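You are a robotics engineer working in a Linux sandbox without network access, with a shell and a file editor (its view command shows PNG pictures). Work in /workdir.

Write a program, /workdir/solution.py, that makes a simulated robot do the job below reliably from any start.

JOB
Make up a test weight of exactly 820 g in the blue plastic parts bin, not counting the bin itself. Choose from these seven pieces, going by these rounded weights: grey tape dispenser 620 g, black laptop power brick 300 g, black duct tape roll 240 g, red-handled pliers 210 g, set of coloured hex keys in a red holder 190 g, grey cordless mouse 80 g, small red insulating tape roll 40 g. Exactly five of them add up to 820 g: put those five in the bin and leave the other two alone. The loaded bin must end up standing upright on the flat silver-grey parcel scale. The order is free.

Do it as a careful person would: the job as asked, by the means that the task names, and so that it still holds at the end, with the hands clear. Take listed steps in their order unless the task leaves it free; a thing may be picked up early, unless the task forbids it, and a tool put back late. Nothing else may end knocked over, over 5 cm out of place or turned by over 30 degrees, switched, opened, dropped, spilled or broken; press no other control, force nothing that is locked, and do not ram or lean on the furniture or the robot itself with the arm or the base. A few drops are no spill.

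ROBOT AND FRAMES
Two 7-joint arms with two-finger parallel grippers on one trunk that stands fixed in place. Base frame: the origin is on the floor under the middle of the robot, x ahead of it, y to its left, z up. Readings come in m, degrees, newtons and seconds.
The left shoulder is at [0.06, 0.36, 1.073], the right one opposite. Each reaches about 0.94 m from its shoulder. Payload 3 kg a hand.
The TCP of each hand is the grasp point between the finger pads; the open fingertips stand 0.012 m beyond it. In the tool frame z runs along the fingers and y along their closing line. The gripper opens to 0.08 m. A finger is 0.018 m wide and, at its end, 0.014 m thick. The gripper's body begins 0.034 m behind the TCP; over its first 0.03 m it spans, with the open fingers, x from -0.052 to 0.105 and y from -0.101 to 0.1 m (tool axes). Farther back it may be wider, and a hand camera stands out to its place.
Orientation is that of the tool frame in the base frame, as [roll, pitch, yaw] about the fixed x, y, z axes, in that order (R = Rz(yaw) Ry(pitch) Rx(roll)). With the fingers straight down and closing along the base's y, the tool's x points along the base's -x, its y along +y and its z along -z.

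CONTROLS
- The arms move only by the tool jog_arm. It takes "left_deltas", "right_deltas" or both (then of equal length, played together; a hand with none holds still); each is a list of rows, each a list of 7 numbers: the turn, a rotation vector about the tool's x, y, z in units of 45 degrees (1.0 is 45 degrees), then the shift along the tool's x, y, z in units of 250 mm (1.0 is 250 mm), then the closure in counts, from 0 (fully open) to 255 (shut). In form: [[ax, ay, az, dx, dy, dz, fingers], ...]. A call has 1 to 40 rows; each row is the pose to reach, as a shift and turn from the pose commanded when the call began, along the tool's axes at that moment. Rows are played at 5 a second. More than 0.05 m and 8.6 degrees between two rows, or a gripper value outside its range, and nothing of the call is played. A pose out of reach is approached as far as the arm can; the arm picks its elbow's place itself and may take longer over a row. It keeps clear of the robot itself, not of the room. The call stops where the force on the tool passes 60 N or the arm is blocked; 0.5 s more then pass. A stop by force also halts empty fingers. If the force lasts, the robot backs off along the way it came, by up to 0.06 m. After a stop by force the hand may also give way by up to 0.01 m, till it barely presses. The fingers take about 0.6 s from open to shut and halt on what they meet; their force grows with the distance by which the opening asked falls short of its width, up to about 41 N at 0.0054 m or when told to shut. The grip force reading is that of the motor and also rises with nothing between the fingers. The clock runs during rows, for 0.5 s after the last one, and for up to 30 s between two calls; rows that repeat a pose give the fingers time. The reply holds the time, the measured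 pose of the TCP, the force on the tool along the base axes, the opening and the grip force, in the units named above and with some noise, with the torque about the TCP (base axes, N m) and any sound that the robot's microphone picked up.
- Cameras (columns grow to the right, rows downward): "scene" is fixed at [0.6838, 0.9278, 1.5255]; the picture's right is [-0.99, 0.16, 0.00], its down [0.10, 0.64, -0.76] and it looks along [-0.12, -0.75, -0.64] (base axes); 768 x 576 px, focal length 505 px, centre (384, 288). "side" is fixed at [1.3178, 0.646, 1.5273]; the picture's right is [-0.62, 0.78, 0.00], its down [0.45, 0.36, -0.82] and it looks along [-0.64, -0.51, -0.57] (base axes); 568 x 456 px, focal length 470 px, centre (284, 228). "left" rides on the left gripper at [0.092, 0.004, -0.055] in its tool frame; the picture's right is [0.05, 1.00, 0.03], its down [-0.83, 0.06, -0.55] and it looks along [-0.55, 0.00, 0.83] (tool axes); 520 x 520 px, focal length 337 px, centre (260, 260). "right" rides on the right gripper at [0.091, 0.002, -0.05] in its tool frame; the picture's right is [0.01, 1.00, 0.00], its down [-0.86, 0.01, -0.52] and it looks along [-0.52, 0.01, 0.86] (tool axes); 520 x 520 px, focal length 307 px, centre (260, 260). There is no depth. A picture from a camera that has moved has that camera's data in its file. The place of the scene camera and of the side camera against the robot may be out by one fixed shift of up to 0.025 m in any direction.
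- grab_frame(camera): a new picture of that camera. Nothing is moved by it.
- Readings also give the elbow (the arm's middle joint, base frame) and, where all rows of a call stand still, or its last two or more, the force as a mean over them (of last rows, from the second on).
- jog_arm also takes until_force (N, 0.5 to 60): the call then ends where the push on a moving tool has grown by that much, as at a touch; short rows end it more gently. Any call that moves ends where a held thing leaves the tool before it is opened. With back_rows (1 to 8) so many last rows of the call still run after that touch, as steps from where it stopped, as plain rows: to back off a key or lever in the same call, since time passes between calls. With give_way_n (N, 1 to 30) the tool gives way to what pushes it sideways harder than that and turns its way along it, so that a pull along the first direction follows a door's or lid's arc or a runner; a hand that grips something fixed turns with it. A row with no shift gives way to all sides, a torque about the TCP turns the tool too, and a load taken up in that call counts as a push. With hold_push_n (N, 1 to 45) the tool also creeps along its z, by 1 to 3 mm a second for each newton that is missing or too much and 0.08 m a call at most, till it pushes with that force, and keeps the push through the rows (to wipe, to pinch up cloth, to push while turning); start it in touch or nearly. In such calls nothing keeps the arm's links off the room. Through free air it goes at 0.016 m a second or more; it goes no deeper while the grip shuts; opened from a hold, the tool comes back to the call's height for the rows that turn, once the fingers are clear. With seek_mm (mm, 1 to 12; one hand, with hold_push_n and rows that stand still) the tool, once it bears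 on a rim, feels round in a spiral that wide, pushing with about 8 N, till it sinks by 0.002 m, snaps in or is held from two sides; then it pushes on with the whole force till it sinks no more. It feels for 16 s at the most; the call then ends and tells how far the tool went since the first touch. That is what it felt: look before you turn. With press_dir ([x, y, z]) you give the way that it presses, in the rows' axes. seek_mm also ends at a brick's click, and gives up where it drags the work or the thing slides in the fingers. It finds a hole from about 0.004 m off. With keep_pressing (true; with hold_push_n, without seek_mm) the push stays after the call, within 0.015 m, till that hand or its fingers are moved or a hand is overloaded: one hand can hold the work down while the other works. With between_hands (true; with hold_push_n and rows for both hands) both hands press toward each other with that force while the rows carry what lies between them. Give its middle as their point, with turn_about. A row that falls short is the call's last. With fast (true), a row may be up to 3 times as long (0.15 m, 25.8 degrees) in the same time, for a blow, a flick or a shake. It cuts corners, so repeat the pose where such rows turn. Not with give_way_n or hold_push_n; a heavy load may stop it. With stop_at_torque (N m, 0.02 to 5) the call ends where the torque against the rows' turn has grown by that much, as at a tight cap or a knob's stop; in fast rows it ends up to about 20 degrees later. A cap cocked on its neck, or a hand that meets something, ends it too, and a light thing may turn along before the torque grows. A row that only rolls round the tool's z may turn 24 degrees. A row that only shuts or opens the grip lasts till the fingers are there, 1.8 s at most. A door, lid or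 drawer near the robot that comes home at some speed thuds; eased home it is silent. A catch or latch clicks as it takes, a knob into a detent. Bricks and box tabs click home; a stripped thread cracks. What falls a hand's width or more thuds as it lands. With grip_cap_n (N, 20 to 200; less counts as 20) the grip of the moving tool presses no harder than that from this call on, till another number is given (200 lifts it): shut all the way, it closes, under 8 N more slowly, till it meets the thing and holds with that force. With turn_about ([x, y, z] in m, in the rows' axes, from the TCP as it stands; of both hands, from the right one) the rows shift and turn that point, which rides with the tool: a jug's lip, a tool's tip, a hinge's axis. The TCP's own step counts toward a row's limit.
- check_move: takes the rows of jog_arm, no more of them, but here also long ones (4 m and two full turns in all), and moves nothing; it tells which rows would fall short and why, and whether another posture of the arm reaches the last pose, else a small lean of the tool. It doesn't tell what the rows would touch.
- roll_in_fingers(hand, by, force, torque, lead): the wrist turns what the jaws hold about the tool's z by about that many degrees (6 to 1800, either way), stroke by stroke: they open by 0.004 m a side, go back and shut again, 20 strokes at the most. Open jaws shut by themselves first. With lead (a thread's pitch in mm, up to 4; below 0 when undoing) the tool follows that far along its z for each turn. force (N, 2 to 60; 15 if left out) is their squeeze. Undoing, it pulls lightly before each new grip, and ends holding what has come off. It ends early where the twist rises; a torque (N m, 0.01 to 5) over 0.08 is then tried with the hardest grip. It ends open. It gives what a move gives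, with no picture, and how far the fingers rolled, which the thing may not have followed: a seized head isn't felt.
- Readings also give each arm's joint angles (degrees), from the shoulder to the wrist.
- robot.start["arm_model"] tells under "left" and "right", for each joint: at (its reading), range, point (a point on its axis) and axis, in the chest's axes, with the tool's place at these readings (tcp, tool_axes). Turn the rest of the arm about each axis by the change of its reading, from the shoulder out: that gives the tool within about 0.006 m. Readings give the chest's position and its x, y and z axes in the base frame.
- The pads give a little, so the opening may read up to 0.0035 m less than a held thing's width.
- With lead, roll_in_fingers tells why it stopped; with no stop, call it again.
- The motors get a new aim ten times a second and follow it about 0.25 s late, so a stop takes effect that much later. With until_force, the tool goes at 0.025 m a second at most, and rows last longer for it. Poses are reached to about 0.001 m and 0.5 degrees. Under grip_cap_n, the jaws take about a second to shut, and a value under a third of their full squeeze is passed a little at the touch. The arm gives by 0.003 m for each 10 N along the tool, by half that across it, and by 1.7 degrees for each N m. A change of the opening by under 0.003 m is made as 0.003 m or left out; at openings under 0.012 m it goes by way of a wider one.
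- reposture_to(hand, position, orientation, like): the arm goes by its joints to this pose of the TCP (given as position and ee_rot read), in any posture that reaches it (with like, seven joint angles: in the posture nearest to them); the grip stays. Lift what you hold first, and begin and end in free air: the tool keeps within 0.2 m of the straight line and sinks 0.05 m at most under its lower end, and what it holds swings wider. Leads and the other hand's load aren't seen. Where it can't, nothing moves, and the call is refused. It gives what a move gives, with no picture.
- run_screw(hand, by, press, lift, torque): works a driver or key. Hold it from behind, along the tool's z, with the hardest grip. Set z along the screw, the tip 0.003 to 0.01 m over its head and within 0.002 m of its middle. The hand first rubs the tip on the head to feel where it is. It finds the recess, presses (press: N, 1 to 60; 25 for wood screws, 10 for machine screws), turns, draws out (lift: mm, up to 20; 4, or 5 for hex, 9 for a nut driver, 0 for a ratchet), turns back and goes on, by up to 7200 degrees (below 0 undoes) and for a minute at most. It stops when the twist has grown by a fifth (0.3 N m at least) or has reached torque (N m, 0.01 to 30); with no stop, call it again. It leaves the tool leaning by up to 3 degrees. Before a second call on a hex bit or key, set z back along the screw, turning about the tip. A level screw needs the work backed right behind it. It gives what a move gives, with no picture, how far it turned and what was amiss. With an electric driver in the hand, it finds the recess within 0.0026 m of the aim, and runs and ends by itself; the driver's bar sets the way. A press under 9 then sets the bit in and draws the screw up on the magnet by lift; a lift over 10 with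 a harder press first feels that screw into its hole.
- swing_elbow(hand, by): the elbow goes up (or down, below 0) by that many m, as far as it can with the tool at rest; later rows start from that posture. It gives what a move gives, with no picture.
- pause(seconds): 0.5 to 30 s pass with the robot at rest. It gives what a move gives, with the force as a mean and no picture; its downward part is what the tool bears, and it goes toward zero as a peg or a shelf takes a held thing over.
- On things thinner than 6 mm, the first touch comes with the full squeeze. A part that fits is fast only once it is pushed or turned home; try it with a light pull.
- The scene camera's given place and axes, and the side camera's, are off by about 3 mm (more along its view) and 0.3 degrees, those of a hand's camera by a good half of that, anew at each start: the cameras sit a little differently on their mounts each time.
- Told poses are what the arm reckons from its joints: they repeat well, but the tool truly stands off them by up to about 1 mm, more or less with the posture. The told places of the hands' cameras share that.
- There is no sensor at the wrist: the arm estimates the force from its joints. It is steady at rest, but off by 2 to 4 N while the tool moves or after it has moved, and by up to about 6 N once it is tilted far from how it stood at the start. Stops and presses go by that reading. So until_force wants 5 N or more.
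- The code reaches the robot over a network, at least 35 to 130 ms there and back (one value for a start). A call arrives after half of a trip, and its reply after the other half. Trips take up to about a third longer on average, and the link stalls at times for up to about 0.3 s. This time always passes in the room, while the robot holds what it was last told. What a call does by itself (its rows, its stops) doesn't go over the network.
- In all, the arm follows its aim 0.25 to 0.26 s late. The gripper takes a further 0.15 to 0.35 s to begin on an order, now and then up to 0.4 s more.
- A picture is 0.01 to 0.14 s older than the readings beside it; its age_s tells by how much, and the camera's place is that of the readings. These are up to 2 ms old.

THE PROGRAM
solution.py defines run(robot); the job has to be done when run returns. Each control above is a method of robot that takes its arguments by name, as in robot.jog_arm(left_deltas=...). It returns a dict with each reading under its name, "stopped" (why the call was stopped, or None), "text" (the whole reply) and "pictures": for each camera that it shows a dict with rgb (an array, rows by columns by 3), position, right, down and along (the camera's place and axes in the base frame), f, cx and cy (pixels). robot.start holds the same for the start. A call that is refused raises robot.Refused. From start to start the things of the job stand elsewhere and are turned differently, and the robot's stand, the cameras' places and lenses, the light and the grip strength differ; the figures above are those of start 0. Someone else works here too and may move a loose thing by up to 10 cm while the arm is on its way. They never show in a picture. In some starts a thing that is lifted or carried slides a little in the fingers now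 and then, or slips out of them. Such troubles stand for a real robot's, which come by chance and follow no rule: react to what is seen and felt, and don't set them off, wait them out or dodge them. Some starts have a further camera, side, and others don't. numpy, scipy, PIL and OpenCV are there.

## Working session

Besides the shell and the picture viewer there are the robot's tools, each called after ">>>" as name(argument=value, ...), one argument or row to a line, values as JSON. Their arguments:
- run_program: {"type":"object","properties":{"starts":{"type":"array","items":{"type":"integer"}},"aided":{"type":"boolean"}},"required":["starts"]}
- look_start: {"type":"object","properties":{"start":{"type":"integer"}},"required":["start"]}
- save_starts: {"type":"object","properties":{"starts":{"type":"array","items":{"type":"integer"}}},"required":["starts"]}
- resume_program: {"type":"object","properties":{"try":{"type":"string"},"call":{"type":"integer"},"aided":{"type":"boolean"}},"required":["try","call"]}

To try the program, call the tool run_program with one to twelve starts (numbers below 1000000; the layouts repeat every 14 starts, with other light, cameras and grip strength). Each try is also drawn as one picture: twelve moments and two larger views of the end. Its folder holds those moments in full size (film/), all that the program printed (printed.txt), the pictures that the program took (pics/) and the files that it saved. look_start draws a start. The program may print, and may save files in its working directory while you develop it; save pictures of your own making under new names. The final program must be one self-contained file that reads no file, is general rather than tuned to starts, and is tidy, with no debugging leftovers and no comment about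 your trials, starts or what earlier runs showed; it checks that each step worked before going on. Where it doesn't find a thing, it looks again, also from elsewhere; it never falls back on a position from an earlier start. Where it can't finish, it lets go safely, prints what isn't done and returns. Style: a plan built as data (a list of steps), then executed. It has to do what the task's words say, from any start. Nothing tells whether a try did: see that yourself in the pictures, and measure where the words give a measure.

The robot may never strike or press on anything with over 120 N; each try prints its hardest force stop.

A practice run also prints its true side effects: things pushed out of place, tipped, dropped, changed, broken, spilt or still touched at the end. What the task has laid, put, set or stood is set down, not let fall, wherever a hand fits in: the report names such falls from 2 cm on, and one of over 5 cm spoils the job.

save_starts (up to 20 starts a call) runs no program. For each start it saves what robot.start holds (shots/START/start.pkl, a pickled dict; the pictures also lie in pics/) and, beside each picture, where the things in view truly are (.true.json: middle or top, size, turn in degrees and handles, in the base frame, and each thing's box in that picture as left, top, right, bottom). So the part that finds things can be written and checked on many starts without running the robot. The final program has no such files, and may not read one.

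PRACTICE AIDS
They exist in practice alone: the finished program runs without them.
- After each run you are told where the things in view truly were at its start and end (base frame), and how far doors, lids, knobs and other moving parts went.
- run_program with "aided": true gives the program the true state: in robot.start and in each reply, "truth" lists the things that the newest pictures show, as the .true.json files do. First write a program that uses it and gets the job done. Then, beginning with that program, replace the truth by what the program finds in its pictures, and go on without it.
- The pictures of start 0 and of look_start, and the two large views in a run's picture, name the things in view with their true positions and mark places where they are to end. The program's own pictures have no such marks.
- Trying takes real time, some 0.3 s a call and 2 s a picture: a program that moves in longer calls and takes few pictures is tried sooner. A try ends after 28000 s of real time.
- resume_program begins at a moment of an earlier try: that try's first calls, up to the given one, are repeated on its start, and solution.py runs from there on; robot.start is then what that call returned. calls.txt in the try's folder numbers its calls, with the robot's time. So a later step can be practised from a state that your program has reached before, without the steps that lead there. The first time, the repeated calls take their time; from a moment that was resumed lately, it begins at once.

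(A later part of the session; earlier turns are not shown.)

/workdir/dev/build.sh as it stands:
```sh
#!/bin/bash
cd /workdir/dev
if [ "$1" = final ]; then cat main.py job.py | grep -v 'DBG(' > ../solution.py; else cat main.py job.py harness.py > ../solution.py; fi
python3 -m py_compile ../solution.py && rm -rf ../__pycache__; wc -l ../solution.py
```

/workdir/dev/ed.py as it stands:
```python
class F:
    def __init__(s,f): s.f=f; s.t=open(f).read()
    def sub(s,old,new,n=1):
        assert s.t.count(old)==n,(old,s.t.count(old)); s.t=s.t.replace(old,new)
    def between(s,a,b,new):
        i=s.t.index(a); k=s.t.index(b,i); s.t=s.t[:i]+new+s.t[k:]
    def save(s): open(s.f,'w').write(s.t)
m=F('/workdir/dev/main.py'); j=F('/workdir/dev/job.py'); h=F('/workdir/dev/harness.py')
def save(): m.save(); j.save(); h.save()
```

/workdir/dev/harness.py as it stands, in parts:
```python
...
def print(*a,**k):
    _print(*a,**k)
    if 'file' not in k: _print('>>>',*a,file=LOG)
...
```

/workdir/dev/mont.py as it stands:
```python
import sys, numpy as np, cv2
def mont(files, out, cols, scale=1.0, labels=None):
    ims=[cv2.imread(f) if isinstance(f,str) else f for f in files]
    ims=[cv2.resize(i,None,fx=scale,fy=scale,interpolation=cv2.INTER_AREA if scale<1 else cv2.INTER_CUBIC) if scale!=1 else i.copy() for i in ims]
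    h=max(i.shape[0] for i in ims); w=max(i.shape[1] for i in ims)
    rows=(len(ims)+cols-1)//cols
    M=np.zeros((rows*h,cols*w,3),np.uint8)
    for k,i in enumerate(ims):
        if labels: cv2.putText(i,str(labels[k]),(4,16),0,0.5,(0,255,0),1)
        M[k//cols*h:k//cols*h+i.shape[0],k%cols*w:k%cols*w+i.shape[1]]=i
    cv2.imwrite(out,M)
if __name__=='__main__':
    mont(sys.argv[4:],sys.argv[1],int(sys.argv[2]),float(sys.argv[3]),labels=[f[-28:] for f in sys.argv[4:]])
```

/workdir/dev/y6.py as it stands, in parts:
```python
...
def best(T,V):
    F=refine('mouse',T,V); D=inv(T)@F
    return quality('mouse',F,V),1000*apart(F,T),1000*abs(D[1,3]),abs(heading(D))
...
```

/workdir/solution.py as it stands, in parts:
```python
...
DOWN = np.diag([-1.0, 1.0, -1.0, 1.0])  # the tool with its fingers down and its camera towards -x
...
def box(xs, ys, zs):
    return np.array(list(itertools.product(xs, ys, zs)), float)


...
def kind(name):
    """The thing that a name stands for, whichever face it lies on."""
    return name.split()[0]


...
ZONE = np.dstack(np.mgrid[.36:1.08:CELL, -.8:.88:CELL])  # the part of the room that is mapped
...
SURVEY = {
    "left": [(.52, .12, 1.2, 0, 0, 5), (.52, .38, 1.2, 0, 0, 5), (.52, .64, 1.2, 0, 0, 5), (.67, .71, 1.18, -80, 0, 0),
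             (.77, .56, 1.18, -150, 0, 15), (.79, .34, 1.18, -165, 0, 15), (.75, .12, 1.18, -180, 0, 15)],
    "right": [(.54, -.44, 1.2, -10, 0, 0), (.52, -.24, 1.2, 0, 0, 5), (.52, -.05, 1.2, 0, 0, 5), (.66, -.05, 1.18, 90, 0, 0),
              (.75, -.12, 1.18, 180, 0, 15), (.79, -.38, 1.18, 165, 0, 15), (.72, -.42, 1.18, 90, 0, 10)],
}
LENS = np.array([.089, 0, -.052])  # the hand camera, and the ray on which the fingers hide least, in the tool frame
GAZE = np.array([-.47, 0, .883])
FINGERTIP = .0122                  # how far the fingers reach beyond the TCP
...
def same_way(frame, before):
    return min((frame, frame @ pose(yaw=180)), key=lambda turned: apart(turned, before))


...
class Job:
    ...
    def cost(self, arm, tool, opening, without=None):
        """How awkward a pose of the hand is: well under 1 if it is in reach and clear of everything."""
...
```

```bash
cd /workdir; awk 'length>122 {print FILENAME": "FNR": "$0}' solution.py
```

```text
solution.py: 113:     rings = [apply(hinge, np.vstack([box([x], (y - r, y + r), (.005, .011)), box([x], (y - r / 2, y + r / 2), (.002, .014))]))
solution.py: 721:     "right": [(.54, -.44, 1.2, -10, 0, 0), (.52, -.24, 1.2, 0, 0, 5), (.52, -.05, 1.2, 0, 0, 5), (.66, -.05, 1.18, 90, 0, 0),
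solution.py: 820:             if kind(other) not in (kind(name), "scale") and (name, other) != ("scale", "bin") and other not in self.loaded:
solution.py: 910:         return best if before is None or kind(name) in ("bin", "pliers") else best._replace(frame=same_way(best.frame, before))
solution.py: 1118:                 cost = base + sum(self.cost(self.loader, tool, opening, name) for tool in tools) + swing / 1000 + abs(pitch) / 30
solution.py: 1193:                 cost = base + abs(abs(pitch) - 20) / 200 + max(self.cost(arm, at, 0, name) for at in (tool, shifts[-1] @ tool))
solution.py: 1260:         tools = [pose(*place, self.ground + FINGERTIP, yaw) @ DOWN for place in ZONE[::6, ::6][inland] for yaw in (0, 90, -90)]
```

```bash
cd /workdir/dev; python3 - <<'E'
from ed import *
m.sub('''np.vstack([box([x], (y - r, y + r), (.005, .011)), box([x], (y - r / 2, y + r / 2), (.002, .014))]))
''','''np.vstack([box([x], (y - r, y + r), (.005, .011)),
                                     box([x], (y - r / 2, y + r / 2), (.002, .014))]))
''')
j.between('''    "left": [(.52, .12''','''}
LENS''','''    "left": [(.52, .12, 1.2, 0, 0, 5), (.52, .38, 1.2, 0, 0, 5), (.52, .64, 1.2, 0, 0, 5),
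             (.67, .71, 1.18, -80, 0, 0), (.77, .56, 1.18, -150, 0, 15), (.79, .34, 1.18, -165, 0, 15),
             (.75, .12, 1.18, -180, 0, 15)],
    "right": [(.54, -.44, 1.2, -10, 0, 0), (.52, -.24, 1.2, 0, 0, 5), (.52, -.05, 1.2, 0, 0, 5),
              (.66, -.05, 1.18, 90, 0, 0), (.75, -.12, 1.18, 180, 0, 15), (.79, -.38, 1.18, 165, 0, 15),
              (.72, -.42, 1.18, 90, 0, 10)],
''')
j.sub('''            if kind(other) not in (kind(name), "scale") and (name, other) != ("scale", "bin") and other not in self.loaded:
''','''            stacked = other == "scale" or (name, other) == ("scale", "bin") or other in self.loaded
            if kind(other) != kind(name) and not stacked:
''')
j.sub('''        return best if before is None or kind(name) in ("bin", "pliers") else best._replace(frame=same_way(best.frame, before))
''','''        if before is None or kind(name) in ("bin", "pliers"):
            return best
        return best._replace(frame=same_way(best.frame, before))
''')
j.sub('''                cost = base + sum(self.cost(self.loader, tool, opening, name) for tool in tools) + swing / 1000 + abs(pitch) / 30
''','''                cost = (base + swing / 1000 + abs(pitch) / 30
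                        + sum(self.cost(self.loader, tool, opening, name) for tool in tools))
''')
j.sub('''                cost = base + abs(abs(pitch) - 20) / 200 + max(self.cost(arm, at, 0, name) for at in (tool, shifts[-1] @ tool))
''','''                cost = (base + abs(abs(pitch) - 20) / 200
                        + max(self.cost(arm, at, 0, name) for at in (tool, shifts[-1] @ tool)))
''')
j.sub('''@ DOWN for place in ZONE[::6, ::6][inland] for yaw in (0, 90, -90)]''','''@ DOWN
                 for place in ZONE[::6, ::6][inland] for yaw in (0, 90, -90)]''')
save()
E
./build.sh final; md5sum ../solution.py
```

```text
1362 ../solution.py
359dcf284cf0d75337ee60fba83ad74b  ../solution.py
```

>>> run_program(
  starts=[210,211,212,213,214,215,216],
)

```text
start 210: the program ran to its end; ended at 1077 s after 473 calls; force stops 0; side effects: none; picture: runs/031_start210/film.png
truly, at the start (base frame, m): laptop power brick middle [0.651, 0.527, 0.797], turned 94.0 degrees; parts bin middle [0.703, -0.151, 0.846], turned 113.0 degrees; hex key set middle [0.692, 0.223, 0.798], turned 176.0 degrees; pliers middle [0.731, 0.37, 0.791], turned 67.0 degrees; cordless mouse middle [0.82, 0.117, 0.802], turned 42.0 degrees; insulating tape middle [0.681, 0.09, 0.793], turned -102.0 degrees; parcel scale middle [0.827, -0.428, 0.793], turned -172.0 degrees; sixteen amp breaker lever middle [0.904, 0.455, 0.868], turned to -35.0 degrees (shut -35.0, open 35.0)
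truly, at the end (base frame, m): laptop power brick middle [0.799, -0.458, 0.819], turned 120.0 degrees; parts bin middle [0.807, -0.454, 0.864], turned 121.0 degrees; hex key set middle [0.861, -0.427, 0.82], turned -59.0 degrees; pliers middle [0.771, -0.463, 0.856], turned -148.0 degrees; cordless mouse middle [0.806, -0.453, 0.851], turned 36.0 degrees; insulating tape middle [0.876, -0.448, 0.843], turned -132.0 degrees; parcel scale middle [0.827, -0.428, 0.793], turned -172.0 degrees
truly, parts that move: sixteen amp breaker lever turns from -35 (shut) to 35 (open) degrees: -35 at the start, -35 to -35 on the way, -35 at the end; parcel scale tare button slides from 0 (shut) to 2 (open) mm: -0 at the start, -0 to -0 on the way, -0 at the end
Trying to put the hex keys in the bin: it slipped out of the fingers.
Trying to put the hex keys in the bin: it slipped out of the fingers.
Trying to put the pliers in the bin: it slipped out of the fingers.
Trying to put the pliers in the bin: it slipped out of the fingers.
The bin stands on the scale with the five pieces in it.

start 211: the program ran to its end; ended at 686 s after 287 calls; force stops 0; side effects: none; picture: runs/031_start211/film.png
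truly, at the start (base frame, m): laptop power brick middle [0.769, 0.183, 0.8], turned -157.0 degrees; parts bin middle [0.673, -0.136, 0.849], turned 104.0 degrees; hex key set middle [0.648, 0.246, 0.8], turned 29.0 degrees; pliers middle [0.662, 0.326, 0.794], turned 8.0 degrees; cordless mouse middle [0.686, 0.59, 0.804], turned -20.0 degrees; insulating tape middle [0.624, 0.095, 0.796], turned 70.0 degrees; parcel scale middle [0.775, -0.369, 0.795], turned -136.0 degrees; lid middle [0.541, 0.439, 0.996], turned -81.0 degrees; parcel scale tare button middle [0.676, -0.346, 0.805], slid to -0.0 (shut 0.0, open 0.002); water bottle middle [0.541, 0.439, 0.893], turned -81.0 degrees
truly, at the end (base frame, m): laptop power brick middle [0.779, -0.381, 0.822], turned 135.0 degrees; parts bin middle [0.784, -0.375, 0.867], turned 135.0 degrees; hex key set middle [0.832, -0.337, 0.822], turned -44.0 degrees; pliers middle [0.748, -0.384, 0.848], turned -121.0 degrees; cordless mouse middle [0.798, -0.37, 0.854], turned 41.0 degrees; insulating tape middle [0.86, -0.351, 0.846], turned 106.0 degrees; parcel scale middle [0.775, -0.369, 0.795], turned -136.0 degrees; lid middle [0.541, 0.439, 0.996], turned -81.0 degrees; water bottle middle [0.541, 0.439, 0.893], turned -81.0 degrees; sixteen amp breaker lever middle [0.757, 0.464, 0.87], turned to -35.0 degrees (shut -35.0, open 35.0); parcel scale tare button middle [0.676, -0.346, 0.805], slid to -0.0 (shut 0.0, open 0.002)
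truly, parts that move: parcel scale tare button slides from 0 (shut) to 2 (open) mm: -0 at the start, -0 to -0 on the way, -0 at the end; sixteen amp breaker lever turns from -35 (shut) to 35 (open) degrees: -35 at the start, -35 to -35 on the way, -35 at the end
The bin stands on the scale with the five pieces in it.

start 212: the program ran to its end; ended at 675 s after 277 calls; force stops 0; side effects: none; picture: runs/031_start212/film.png
truly, at the start (base frame, m): laptop power brick middle [0.696, 0.188, 0.789], turned -148.0 degrees; parts bin middle [0.708, -0.162, 0.837], turned 2.0 degrees; hex key set middle [0.816, 0.076, 0.789], turned 31.0 degrees; pliers middle [0.709, 0.292, 0.783], turned 3.0 degrees; cordless mouse middle [0.773, 0.486, 0.793], turned 2.0 degrees; insulating tape middle [0.654, 0.047, 0.784], turned -31.0 degrees; parcel scale middle [0.663, -0.484, 0.784], turned -88.0 degrees; sixteen amp breaker lever middle [0.875, 0.376, 0.859], turned to -35.0 degrees (shut -35.0, open 35.0)
truly, at the end (base frame, m): laptop power brick middle [0.679, -0.466, 0.811], turned -177.0 degrees; parts bin middle [0.678, -0.472, 0.855], turned 3.0 degrees; hex key set middle [0.674, -0.533, 0.811], turned 3.0 degrees; pliers middle [0.698, -0.434, 0.834], turned 116.0 degrees; cordless mouse middle [0.678, -0.484, 0.842], turned -83.0 degrees; insulating tape middle [0.651, -0.545, 0.834], turned -105.0 degrees; parcel scale middle [0.663, -0.484, 0.784], turned -88.0 degrees; lid middle [0.647, 0.684, 0.985], turned -26.0 degrees; parcel scale tare button middle [0.58, -0.543, 0.794], slid to -0.0 (shut 0.0, open 0.002); water bottle middle [0.647, 0.684, 0.881], turned -26.0 degrees
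truly, parts that move: sixteen amp breaker lever turns from -35 (shut) to 35 (open) degrees: -35 at the start, -35 to -35 on the way, -35 at the end; parcel scale tare button slides from 0 (shut) to 2 (open) mm: -0 at the start, -0 to -0 on the way, -0 at the end
The bin stands on the scale with the five pieces in it.

start 213: the program ran to its end; ended at 904 s after 397 calls; force stops 0; side effects: none; picture: runs/031_start213/film.png
truly, at the start (base frame, m): laptop power brick middle [0.698, 0.102, 0.785], turned -23.0 degrees; parts bin middle [0.639, -0.278, 0.833], turned -34.0 degrees; hex key set middle [0.785, 0.425, 0.785], turned -38.0 degrees; pliers middle [0.728, 0.232, 0.779], turned 165.0 degrees; cordless mouse middle [0.812, -0.005, 0.789], turned -108.0 degrees; insulating tape middle [0.61, -0.004, 0.78], turned 82.0 degrees; parcel scale middle [0.684, -0.561, 0.78], turned 165.0 degrees
truly, at the end (base frame, m): laptop power brick middle [0.674, -0.57, 0.807], turned -107.0 degrees; parts bin middle [0.683, -0.572, 0.851], turned 76.0 degrees; hex key set middle [0.742, -0.593, 0.807], turned -104.0 degrees; pliers middle [0.65, -0.554, 0.843], turned 168.0 degrees; cordless mouse middle [0.681, -0.582, 0.838], turned 161.0 degrees; insulating tape middle [0.732, -0.618, 0.83], turned 85.0 degrees; parcel scale middle [0.684, -0.561, 0.78], turned 165.0 degrees; lid middle [0.653, 0.585, 0.981], turned -85.0 degrees; water bottle middle [0.653, 0.585, 0.877], turned -85.0 degrees; parcel scale tare button middle [0.653, -0.464, 0.79], slid to -0.0 (shut 0.0, open 0.002)
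truly, parts that move: parcel scale tare button slides from 0 (shut) to 2 (open) mm: -0 at the start, -0 to -0 on the way, -0 at the end; sixteen amp breaker lever turns from -35 (shut) to 35 (open) degrees: -35 at the start, -35 to -35 on the way, -35 at the end
Trying to put the hex keys in the bin: the hand met something on its way down to the hex keys.
Trying to put the mouse in the bin: it slipped out of the fingers.
Trying to put the insulating tape in the bin: it slipped out of the fingers.
The bin stands on the scale with the five pieces in it.

start 214: the program ran to its end; ended at 1260 s after 571 calls; force stops 0; side effects: none; picture: runs/031_start214/film.png
truly, at the start (base frame, m): laptop power brick middle [0.721, 0.437, 0.797], turned -120.0 degrees; parts bin middle [0.708, -0.223, 0.846], turned 2.0 degrees; hex key set middle [0.839, 0.051, 0.797], turned -104.0 degrees; pliers middle [0.716, 0.234, 0.791], turned -162.0 degrees; cordless mouse middle [0.708, 0.15, 0.801], turned -80.0 degrees; insulating tape middle [0.656, 0.029, 0.793], turned 19.0 degrees; parcel scale middle [0.737, -0.49, 0.792], turned -56.0 degrees; sixteen amp breaker lever middle [0.901, 0.384, 0.867], turned to -35.0 degrees (shut -35.0, open 35.0); sixteen amp breaker middle [0.91, 0.387, 0.829], turned 16.0 degrees; screw terminal middle [0.82, 0.489, 0.79], turned -42.0 degrees
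truly, at the end (base frame, m): laptop power brick middle [0.747, -0.478, 0.819], turned -136.0 degrees; parts bin middle [0.748, -0.48, 0.864], turned 42.0 degrees; hex key set middle [0.785, -0.531, 0.823], turned -139.0 degrees; pliers middle [0.738, -0.443, 0.84], turned 150.0 degrees; cordless mouse middle [0.752, -0.501, 0.85], turned 128.0 degrees; insulating tape middle [0.772, -0.557, 0.851], turned -21.0 degrees; parcel scale middle [0.737, -0.49, 0.792], turned -56.0 degrees; light bulb box middle [0.617, 0.675, 0.842], turned 19.0 degrees
truly, parts that move: sixteen amp breaker lever turns from -35 (shut) to 35 (open) degrees: -35 at the start, -35 to -35 on the way, -35 at the end; parcel scale tare button slides from 0 (shut) to 2 (open) mm: -0 at the start, -0 to -0 on the way, -0 at the end
Trying to put the power brick in the bin: it slipped out of the fingers.
Trying to put the hex keys in the bin: it slipped out of the fingers.
Trying to put the pliers in the bin: it slipped out of the fingers.
Trying to put the pliers in the bin: it slipped out of the fingers.
Trying to put the pliers in the bin: it slipped out of the fingers.
Trying to put the pliers in the bin: it slipped out of the fingers.
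The bin stands on the scale with the five pieces in it.

start 215: the program ran to its end; ended at 858 s after 378 calls; force stops 0; side effects: none; picture: runs/031_start215/film.png
truly, at the start (base frame, m): laptop power brick middle [0.684, 0.465, 0.785], turned 0.0 degrees; parts bin middle [0.654, -0.197, 0.834], turned 107.0 degrees; hex key set middle [0.807, -0.01, 0.786], turned 107.0 degrees; pliers middle [0.705, 0.237, 0.779], turned 90.0 degrees; cordless mouse middle [0.78, 0.157, 0.79], turned 170.0 degrees; insulating tape middle [0.614, -0.061, 0.781], turned 72.0 degrees; parcel scale middle [0.734, -0.456, 0.781], turned 8.0 degrees; sixteen amp breaker lever middle [0.919, 0.417, 0.856], turned to -35.0 degrees (shut -35.0, open 35.0); breaker rail board middle [0.891, 0.363, 0.78], turned -38.0 degrees; tape dispenser middle [0.907, 0.117, 0.808], turned 33.0 degrees; sixteen amp breaker middle [0.927, 0.411, 0.818], turned -38.0 degrees
truly, at the end (base frame, m): laptop power brick middle [0.726, -0.443, 0.807], turned -82.0 degrees; parts bin middle [0.734, -0.442, 0.852], turned 99.0 degrees; hex key set middle [0.793, -0.438, 0.808], turned 100.0 degrees; pliers middle [0.693, -0.436, 0.848], turned -172.0 degrees; cordless mouse middle [0.726, -0.45, 0.839], turned -171.0 degrees; insulating tape middle [0.799, -0.464, 0.831], turned 91.0 degrees; parcel scale middle [0.734, -0.456, 0.781], turned 8.0 degrees
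truly, parts that move: sixteen amp breaker lever turns from -35 (shut) to 35 (open) degrees: -35 at the start, -35 to -35 on the way, -35 at the end; parcel scale tare button slides from 0 (shut) to 2 (open) mm: -0 at the start, -0 to -0 on the way, -0 at the end
Trying to put the hex keys in the bin: it slipped out of the fingers.
Trying to put the pliers in the bin: it slipped out of the fingers.
The bin stands on the scale with the five pieces in it.

start 216: the program ran to its end; ended at 852 s after 377 calls; force stops 0; side effects: none; picture: runs/031_start216/film.png
truly, at the start (base frame, m): laptop power brick middle [0.732, 0.145, 0.784], turned -161.0 degrees; parts bin middle [0.644, -0.085, 0.833], turned 113.0 degrees; hex key set middle [0.666, 0.413, 0.785], turned 26.0 degrees; pliers middle [0.692, 0.337, 0.778], turned 4.0 degrees; cordless mouse middle [0.695, 0.243, 0.789], turned 93.0 degrees; insulating tape middle [0.563, 0.161, 0.78], turned 153.0 degrees; parcel scale middle [0.672, -0.416, 0.78], turned 117.0 degrees; mug middle [0.658, 0.566, 0.818], turned 111.0 degrees
truly, at the end (base frame, m): laptop power brick middle [0.657, -0.418, 0.806], turned 29.0 degrees; parts bin middle [0.661, -0.426, 0.851], turned 28.0 degrees; hex key set middle [0.684, -0.484, 0.807], turned -151.0 degrees; pliers middle [0.654, -0.392, 0.854], turned 121.0 degrees; cordless mouse middle [0.653, -0.415, 0.838], turned -68.0 degrees; insulating tape middle [0.661, -0.496, 0.83], turned 77.0 degrees; parcel scale middle [0.672, -0.416, 0.78], turned 117.0 degrees; mug middle [0.658, 0.566, 0.818], turned 111.0 degrees
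truly, parts that move: sixteen amp breaker lever turns from -35 (shut) to 35 (open) degrees: -35 at the start, -35 to -35 on the way, -35 at the end; parcel scale tare button slides from 0 (shut) to 2 (open) mm: -0 at the start, -0 to -0 on the way, -0 at the end
Trying to put the hex keys in the bin: it slipped out of the fingers.
Trying to put the pliers in the bin: it slipped out of the fingers.
The bin stands on the scale with the five pieces in it.
```

```bash
cd /workdir; md5sum solution.py; ls runs | tail -8; ls runs/031_start214 runs/031_start214/film; ls runs/031_start214/pics | tail -4
```

```text
359dcf284cf0d75337ee60fba83ad74b  solution.py
030_start191
031_start210
031_start211
031_start212
031_start213
031_start214
031_start215
031_start216
runs/031_start214:
calls.txt
film
film.png
pics
printed.txt
solution.py

runs/031_start214/film:
00_0s.png
01_39s.png
02_63s.png
03_167s.png
04_242s.png
05_300s.png
06_420s.png
07_528s.png
08_732s.png
09_1007s.png
10_1123s.png
11_1260s.png
609_right.json
609_right.png
621_right.json
621_right.png
```

>>> run_program(
  starts=[217,218,219,220,221,222,223],
)

```text
start 217: the program ran to its end; ended at 764 s after 327 calls; force stops 0; side effects: none; picture: runs/032_start217/film.png
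truly, at the start (base frame, m): laptop power brick middle [0.735, 0.161, 0.789], turned 179.0 degrees; parts bin middle [0.634, -0.11, 0.838], turned -104.0 degrees; hex key set middle [0.682, 0.235, 0.789], turned 4.0 degrees; pliers middle [0.669, 0.321, 0.783], turned 7.0 degrees; cordless mouse middle [0.648, 0.48, 0.793], turned -144.0 degrees; insulating tape middle [0.598, 0.112, 0.785], turned -62.0 degrees; parcel scale middle [0.737, -0.399, 0.784], turned -17.0 degrees
truly, at the end (base frame, m): laptop power brick middle [0.731, -0.386, 0.811], turned 72.0 degrees; parts bin middle [0.739, -0.387, 0.856], turned 73.0 degrees; hex key set middle [0.795, -0.411, 0.811], turned -109.0 degrees; pliers middle [0.701, -0.384, 0.85], turned 162.0 degrees; cordless mouse middle [0.732, -0.392, 0.843], turned 161.0 degrees; insulating tape middle [0.789, -0.424, 0.835], turned -85.0 degrees; parcel scale middle [0.737, -0.399, 0.784], turned -17.0 degrees
truly, parts that move: sixteen amp breaker lever turns from -35 (shut) to 35 (open) degrees: -35 at the start, -35 to -35 on the way, -35 at the end; parcel scale tare button slides from 0 (shut) to 2 (open) mm: -0 at the start, -0 to -0 on the way, -0 at the end
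Trying to put the pliers in the bin: it slipped out of the fingers.
The bin stands on the scale with the five pieces in it.

start 218: the program ran to its end; ended at 611 s after 247 calls; force stops 0; side effects: none; picture: runs/032_start218/film.png
truly, at the start (base frame, m): laptop power brick middle [0.719, 0.417, 0.784], turned -56.0 degrees; parts bin middle [0.675, -0.214, 0.833], turned -89.0 degrees; hex key set middle [0.682, 0.201, 0.784], turned -146.0 degrees; pliers middle [0.713, 0.314, 0.778], turned -16.0 degrees; cordless mouse middle [0.759, -0.025, 0.788], turned -126.0 degrees; insulating tape middle [0.603, 0.012, 0.78], turned -162.0 degrees; parcel scale middle [0.748, -0.448, 0.779], turned 0.0 degrees
truly, at the end (base frame, m): laptop power brick middle [0.74, -0.434, 0.806], turned 89.0 degrees; parts bin middle [0.749, -0.435, 0.851], turned 90.0 degrees; hex key set middle [0.81, -0.439, 0.806], turned 91.0 degrees; pliers middle [0.712, -0.428, 0.844], turned -177.0 degrees; cordless mouse middle [0.747, -0.445, 0.838], turned 178.0 degrees; insulating tape middle [0.811, -0.462, 0.83], turned -151.0 degrees; parcel scale middle [0.748, -0.448, 0.779], turned 0.0 degrees; light bulb box middle [0.635, 0.636, 0.829], turned 28.0 degrees
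truly, parts that move: sixteen amp breaker lever turns from -35 (shut) to 35 (open) degrees: -35 at the start, -35 to -35 on the way, -35 at the end; parcel scale tare button slides from 0 (shut) to 2 (open) mm: -0 at the start, -0 to -0 on the way, -0 at the end
The bin stands on the scale with the five pieces in it.

start 219: the program ran to its end; ended at 754 s after 317 calls; force stops 0; side effects: none; picture: runs/032_start219/film.png
truly, at the start (base frame, m): laptop power brick middle [0.73, 0.466, 0.785], turned 12.0 degrees; parts bin middle [0.7, -0.162, 0.834], turned -169.0 degrees; hex key set middle [0.819, 0.099, 0.786], turned 162.0 degrees; pliers middle [0.775, 0.34, 0.779], turned -113.0 degrees; cordless mouse middle [0.655, 0.148, 0.79], turned 133.0 degrees; insulating tape middle [0.606, 0.018, 0.781], turned 66.0 degrees; parcel scale middle [0.733, -0.445, 0.781], turned 102.0 degrees
truly, at the end (base frame, m): laptop power brick middle [0.723, -0.457, 0.807], turned -167.0 degrees; parts bin middle [0.721, -0.448, 0.852], turned -168.0 degrees; hex key set middle [0.702, -0.392, 0.808], turned 11.0 degrees; pliers middle [0.722, -0.487, 0.854], turned -80.0 degrees; cordless mouse middle [0.722, -0.459, 0.839], turned -74.0 degrees; insulating tape middle [0.67, -0.397, 0.831], turned 2.0 degrees; parcel scale middle [0.733, -0.445, 0.781], turned 102.0 degrees; mug middle [0.636, 0.62, 0.819], turned 102.0 degrees
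truly, parts that move: sixteen amp breaker lever turns from -35 (shut) to 35 (open) degrees: -35 at the start, -35 to -35 on the way, -35 at the end; parcel scale tare button slides from 0 (shut) to 2 (open) mm: -0 at the start, -0 to -0 on the way, -0 at the end
Trying to put the pliers in the bin: it slipped out of the fingers.
The bin stands on the scale with the five pieces in it.

start 220: the program ran to its end; ended at 1062 s after 470 calls; force stops 0; side effects: none; picture: runs/032_start220/film.png
truly, at the start (base frame, m): laptop power brick middle [0.655, 0.178, 0.804], turned 10.0 degrees; parts bin middle [0.673, -0.229, 0.852], turned -168.0 degrees; hex key set middle [0.75, 0.057, 0.804], turned 112.0 degrees; pliers middle [0.7, 0.339, 0.798], turned -37.0 degrees; cordless mouse middle [0.716, 0.482, 0.808], turned -7.0 degrees; insulating tape middle [0.607, 0.089, 0.799], turned 93.0 degrees; parcel scale middle [0.695, -0.476, 0.799], turned 103.0 degrees
truly, at the end (base frame, m): laptop power brick middle [0.682, -0.478, 0.826], turned -166.0 degrees; parts bin middle [0.68, -0.469, 0.87], turned -167.0 degrees; hex key set middle [0.659, -0.412, 0.826], turned 14.0 degrees; pliers middle [0.688, -0.501, 0.86], turned -84.0 degrees; cordless mouse middle [0.674, -0.46, 0.857], turned -67.0 degrees; insulating tape middle [0.634, -0.413, 0.849], turned 15.0 degrees; parcel scale middle [0.695, -0.476, 0.799], turned 103.0 degrees
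truly, parts that move: sixteen amp breaker lever turns from -35 (shut) to 35 (open) degrees: -35 at the start, -35 to -35 on the way, -35 at the end; parcel scale tare button slides from 0 (shut) to 2 (open) mm: -0 at the start, -0 to -0 on the way, -0 at the end
Trying to put the power brick in the bin: it slipped out of the fingers.
Trying to put the pliers in the bin: the pliers did not go down into the bin.
Trying to put the pliers in the bin: it slipped out of the fingers.
The bin stands on the scale with the five pieces in it.

start 221: the program ran to its end; ended at 671 s after 283 calls; force stops 0; side effects: none; picture: runs/032_start221/film.png
truly, at the start (base frame, m): laptop power brick middle [0.785, 0.126, 0.803], turned 41.0 degrees; parts bin middle [0.702, -0.141, 0.852], turned 60.0 degrees; hex key set middle [0.73, 0.434, 0.803], turned -124.0 degrees; pliers middle [0.713, 0.286, 0.797], turned -147.0 degrees; cordless mouse middle [0.727, 0.203, 0.807], turned -75.0 degrees; insulating tape middle [0.653, 0.081, 0.799], turned -86.0 degrees; parcel scale middle [0.739, -0.42, 0.798], turned -139.0 degrees; parcel scale tare button middle [0.641, -0.392, 0.808], slid to -0.0 (shut 0.0, open 0.002); lid middle [0.716, 0.628, 0.999], turned -106.0 degrees
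truly, at the end (base frame, m): laptop power brick middle [0.741, -0.438, 0.825], turned -47.0 degrees; parts bin middle [0.746, -0.432, 0.87], turned 131.0 degrees; hex key set middle [0.787, -0.388, 0.825], turned -47.0 degrees; pliers middle [0.714, -0.449, 0.874], turned -139.0 degrees; cordless mouse middle [0.732, -0.441, 0.857], turned 49.0 degrees; insulating tape middle [0.768, -0.368, 0.849], turned 136.0 degrees; parcel scale middle [0.739, -0.42, 0.798], turned -139.0 degrees; lid middle [0.716, 0.628, 0.999], turned -106.0 degrees; pen pot middle [0.58, 0.565, 0.838], turned -158.0 degrees; parcel scale tare button middle [0.641, -0.392, 0.808], slid to -0.0 (shut 0.0, open 0.002); water bottle middle [0.716, 0.628, 0.896], turned -106.0 degrees
truly, parts that move: parcel scale tare button slides from 0 (shut) to 2 (open) mm: -0 at the start, -0 to -0 on the way, -0 at the end; sixteen amp breaker lever turns from -35 (shut) to 35 (open) degrees: -35 at the start, -35 to -35 on the way, -35 at the end
The bin stands on the scale with the five pieces in it.

start 222: the program ran to its end; ended at 660 s after 280 calls; force stops 0; side effects: none; picture: runs/032_start222/film.png
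truly, at the start (base frame, m): laptop power brick middle [0.734, 0.116, 0.794], turned 148.0 degrees; parts bin middle [0.68, -0.063, 0.843], turned -70.0 degrees; hex key set middle [0.718, 0.307, 0.794], turned 10.0 degrees; pliers middle [0.682, 0.383, 0.788], turned 7.0 degrees; cordless mouse middle [0.575, 0.497, 0.798], turned 115.0 degrees; insulating tape middle [0.555, 0.152, 0.79], turned 49.0 degrees; parcel scale middle [0.75, -0.343, 0.789], turned 15.0 degrees
truly, at the end (base frame, m): laptop power brick middle [0.738, -0.334, 0.816], turned 107.0 degrees; parts bin middle [0.744, -0.331, 0.861], turned 106.0 degrees; hex key set middle [0.803, -0.321, 0.816], turned -72.0 degrees; pliers middle [0.705, -0.332, 0.855], turned -160.0 degrees; cordless mouse middle [0.736, -0.336, 0.847], turned 15.0 degrees; insulating tape middle [0.809, -0.346, 0.84], turned 55.0 degrees; parcel scale middle [0.75, -0.343, 0.789], turned 15.0 degrees
truly, parts that move: sixteen amp breaker lever turns from -35 (shut) to 35 (open) degrees: -35 at the start, -35 to -35 on the way, -35 at the end; parcel scale tare button slides from 0 (shut) to 2 (open) mm: -0 at the start, -0 to -0 on the way, -0 at the end
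The bin stands on the scale with the five pieces in it.

start 223: the program ran to its end; ended at 1090 s after 471 calls; force stops 0; side effects: none; picture: runs/032_start223/film.png
truly, at the start (base frame, m): laptop power brick middle [0.675, 0.425, 0.79], turned 53.0 degrees; parts bin middle [0.639, -0.143, 0.838], turned -151.0 degrees; hex key set middle [0.705, 0.15, 0.79], turned -99.0 degrees; pliers middle [0.721, 0.272, 0.784], turned 8.0 degrees; cordless mouse middle [0.785, 0.08, 0.794], turned -47.0 degrees; insulating tape middle [0.596, 0.104, 0.785], turned -110.0 degrees; parcel scale middle [0.607, -0.444, 0.785], turned -104.0 degrees; lid middle [0.94, -0.29, 0.986], turned 15.0 degrees; sixteen amp breaker lever middle [0.938, 0.401, 0.86], turned to -35.0 degrees (shut -35.0, open 35.0)
truly, at the end (base frame, m): laptop power brick middle [0.616, -0.454, 0.812], turned -13.0 degrees; parts bin middle [0.619, -0.446, 0.856], turned 165.0 degrees; hex key set middle [0.627, -0.387, 0.812], turned 166.0 degrees; pliers middle [0.599, -0.476, 0.843], turned -101.0 degrees; cordless mouse middle [0.614, -0.435, 0.843], turned 83.0 degrees; insulating tape middle [0.601, -0.374, 0.835], turned 105.0 degrees; parcel scale middle [0.607, -0.444, 0.785], turned -104.0 degrees; parcel scale tare button middle [0.51, -0.476, 0.795], slid to -0.0 (shut 0.0, open 0.002)
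truly, parts that move: sixteen amp breaker lever turns from -35 (shut) to 35 (open) degrees: -35 at the start, -35 to -35 on the way, -35 at the end; parcel scale tare button slides from 0 (shut) to 2 (open) mm: -0 at the start, -0 to -0 on the way, -0 at the end
Trying to put the hex keys in the bin: it slipped out of the fingers.
Trying to put the hex keys in the bin: it slipped out of the fingers.
Trying to put the insulating tape in the bin: it slipped out of the fingers.
Trying to put the pliers in the bin: it slipped out of the fingers.
The bin stands on the scale with the five pieces in it.
```

View /workdir/runs/031_start214/film.png

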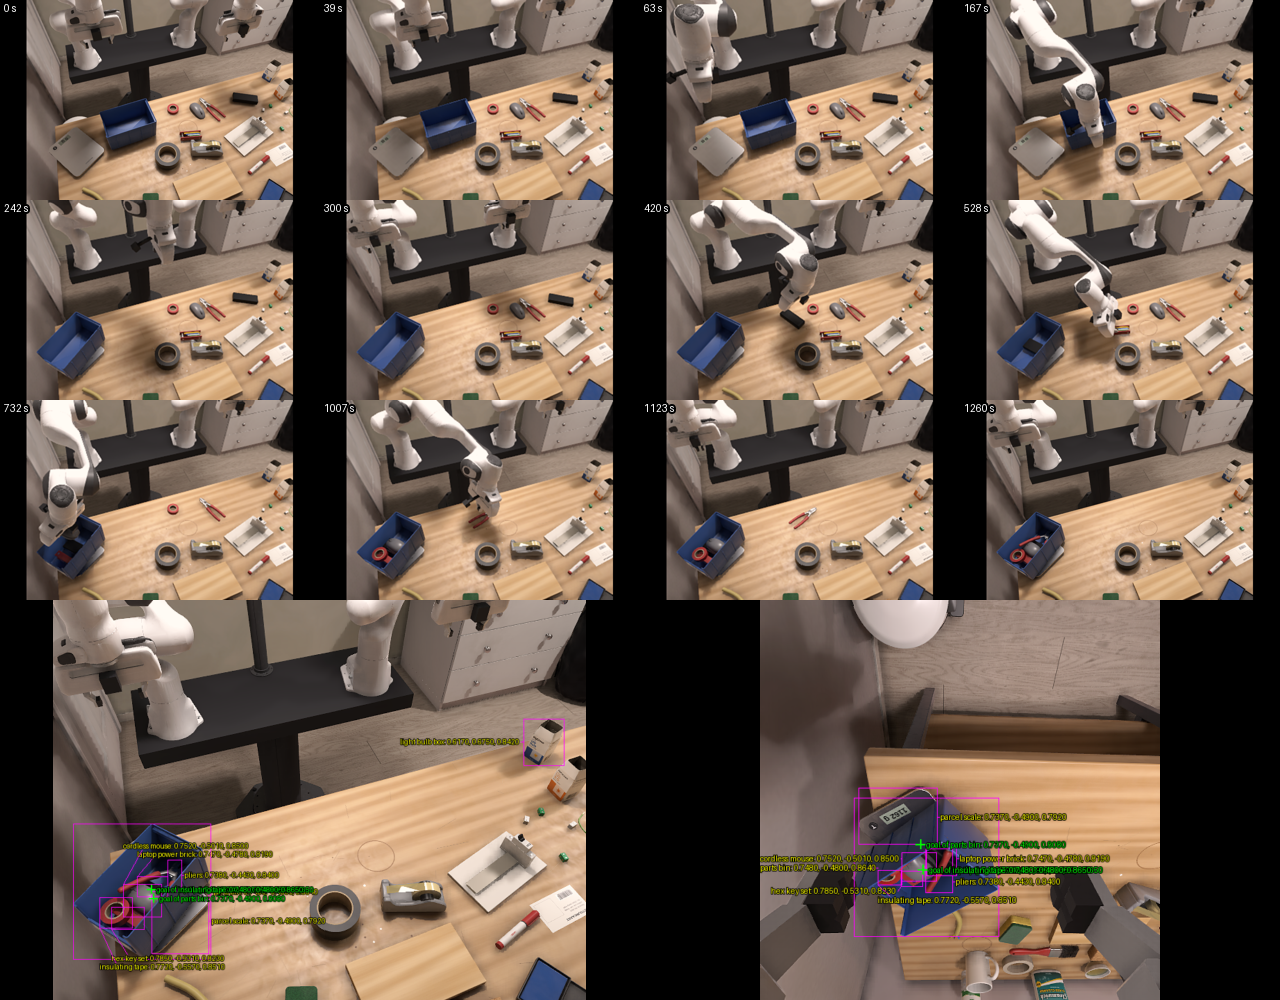

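```bash
cd /workdir/dev; python3 - <<'E'
import glob,cv2
from mont import mont
D=sorted(glob.glob('/workdir/runs/03[12]_*'))
mont([cv2.imread(sorted(glob.glob(d+'/pics/*.png'))[-1]) for d in D],'/workdir/view/ends.jpg',5,.62,[d[-3:] for d in D])
P=sorted(glob.glob('/workdir/runs/032_start220/pics/*.png')); print(len(P),[p.split('/')[-1] for p in P[-30:]])
E
grep -c slipped ../runs/03[12]_*/printed.txt; ls ../runs/032_start220/film
```

```text
122 ['416_right.png', '418_right.png', '420_right.png', '423_right.png', '426_right.png', '429_right.png', '431_right.png', '433_right.png', '436_right.png', '438_right.png', '441_right.png', '448_left.png', '451_left.png', '455_left.png', '457_left.png', '459_left.png', '461_left.png', '464_left.png', '471_right.png', '473_right.png', '477_right.png', '480_right.png', '483_right.png', '486_right.png', '488_right.png', '491_right.png', '495_right.png', '497_right.png', '500_right.png', '516_right.png']
../runs/031_start210/printed.txt:4
../runs/031_start211/printed.txt:0
../runs/031_start212/printed.txt:0
../runs/031_start213/printed.txt:2
../runs/031_start214/printed.txt:6
../runs/031_start215/printed.txt:2
../runs/031_start216/printed.txt:2
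../runs/032_start217/printed.txt:1
../runs/032_start218/printed.txt:0
../runs/032_start219/printed.txt:1
../runs/032_start220/printed.txt:2
../runs/032_start221/printed.txt:0
../runs/032_start222/printed.txt:0
../runs/032_start223/printed.txt:4
00_0s.png
01_25s.png
02_96s.png
03_159s.png
04_201s.png
05_256s.png
06_355s.png
07_443s.png
08_557s.png
09_691s.png
10_951s.png
11_1062s.png
```

View /workdir/view/ends.jpg

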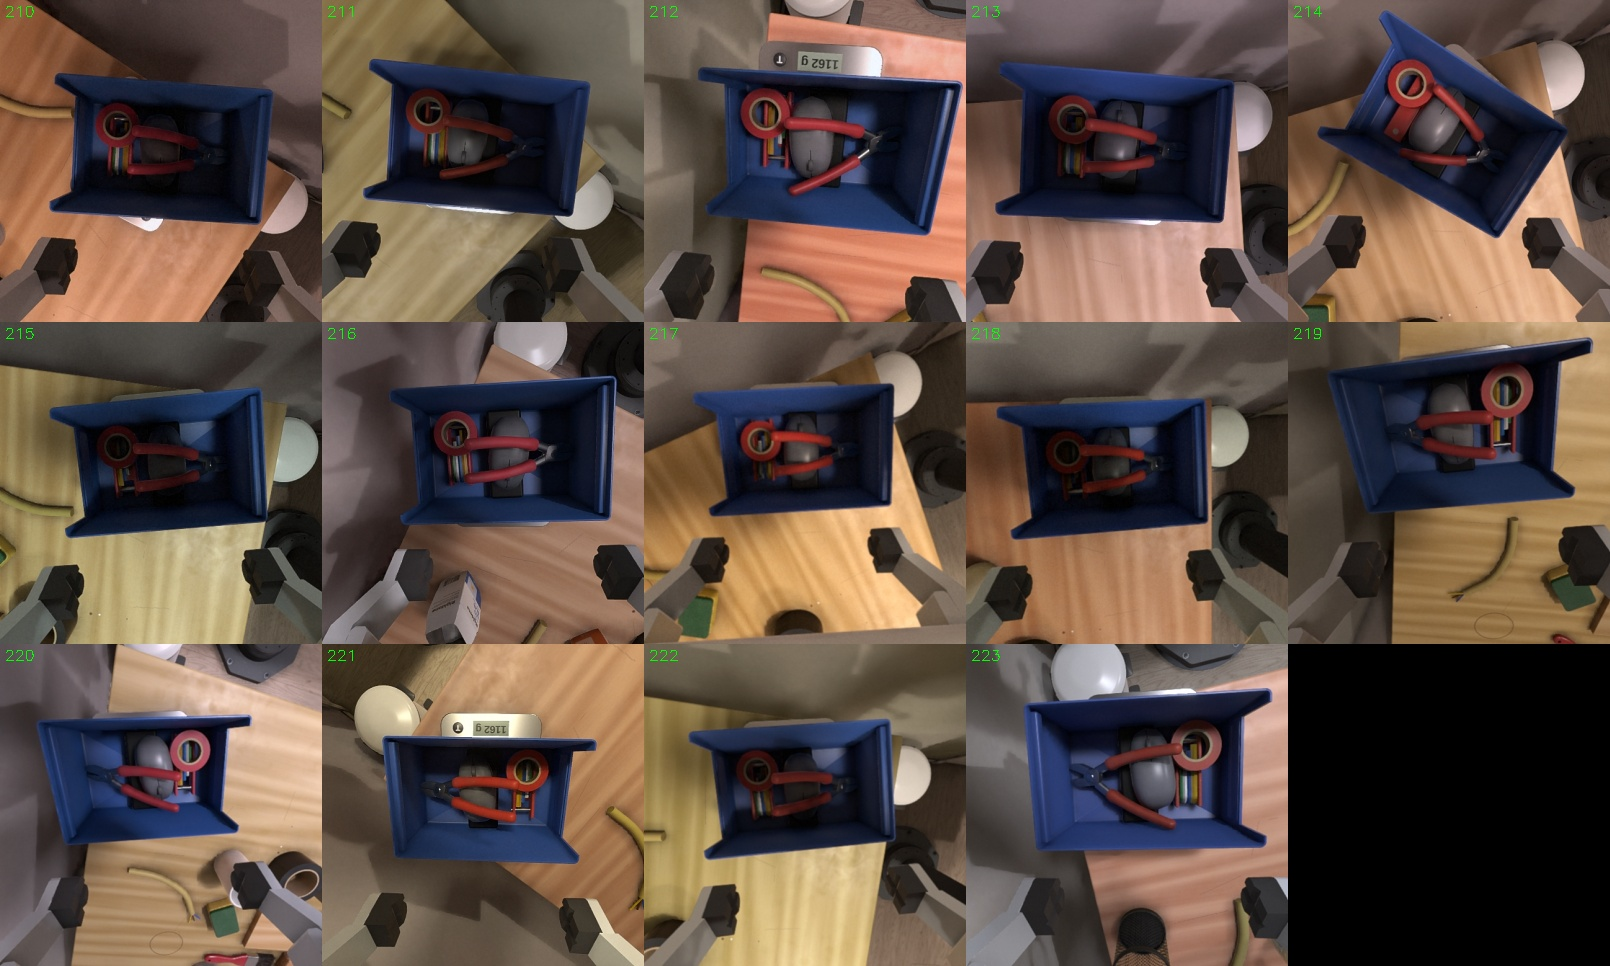

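View /workdir/runs/032_start220/film.png

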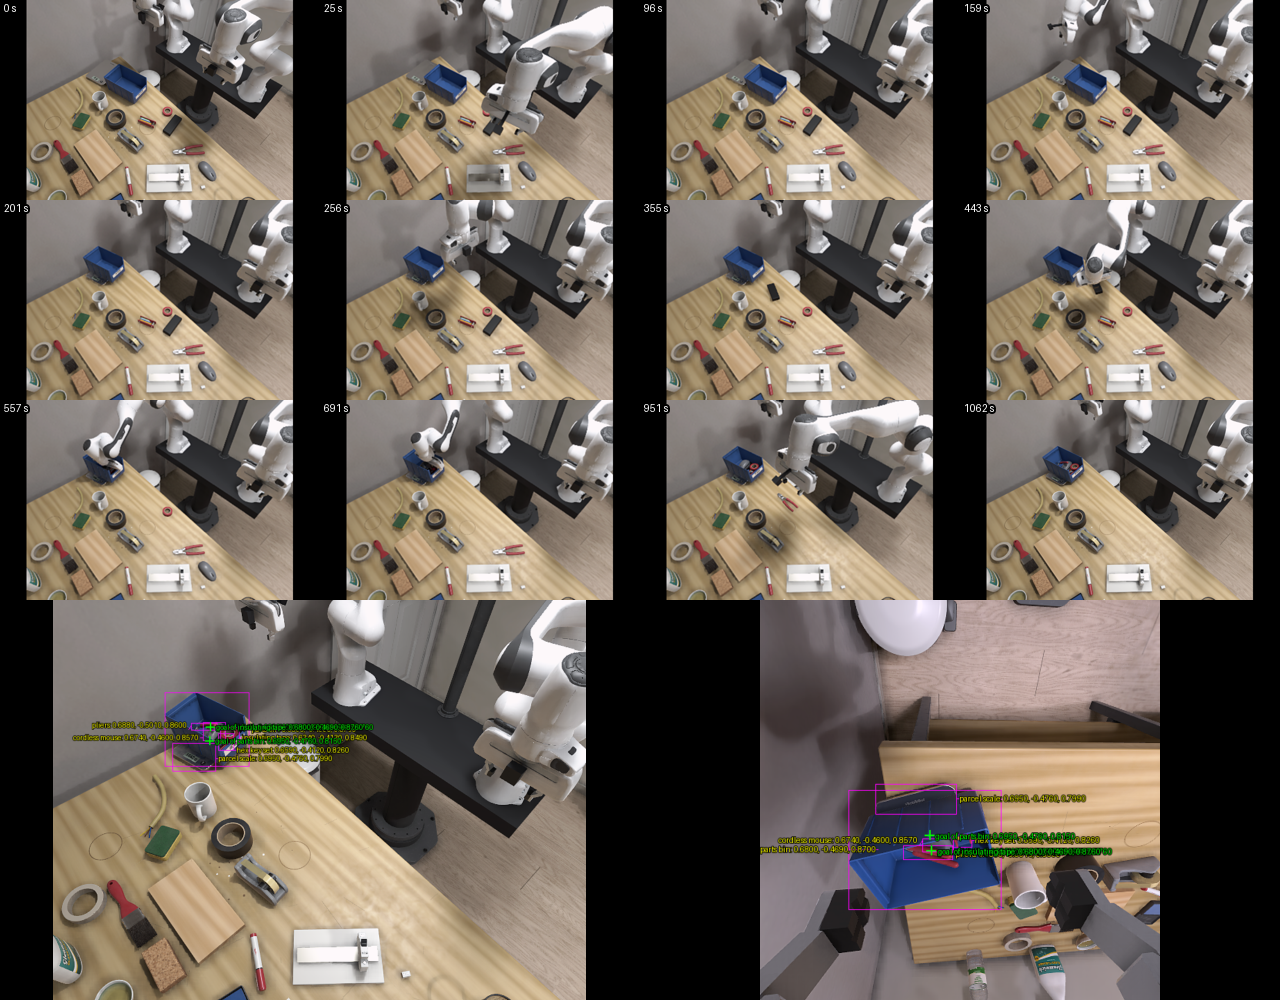

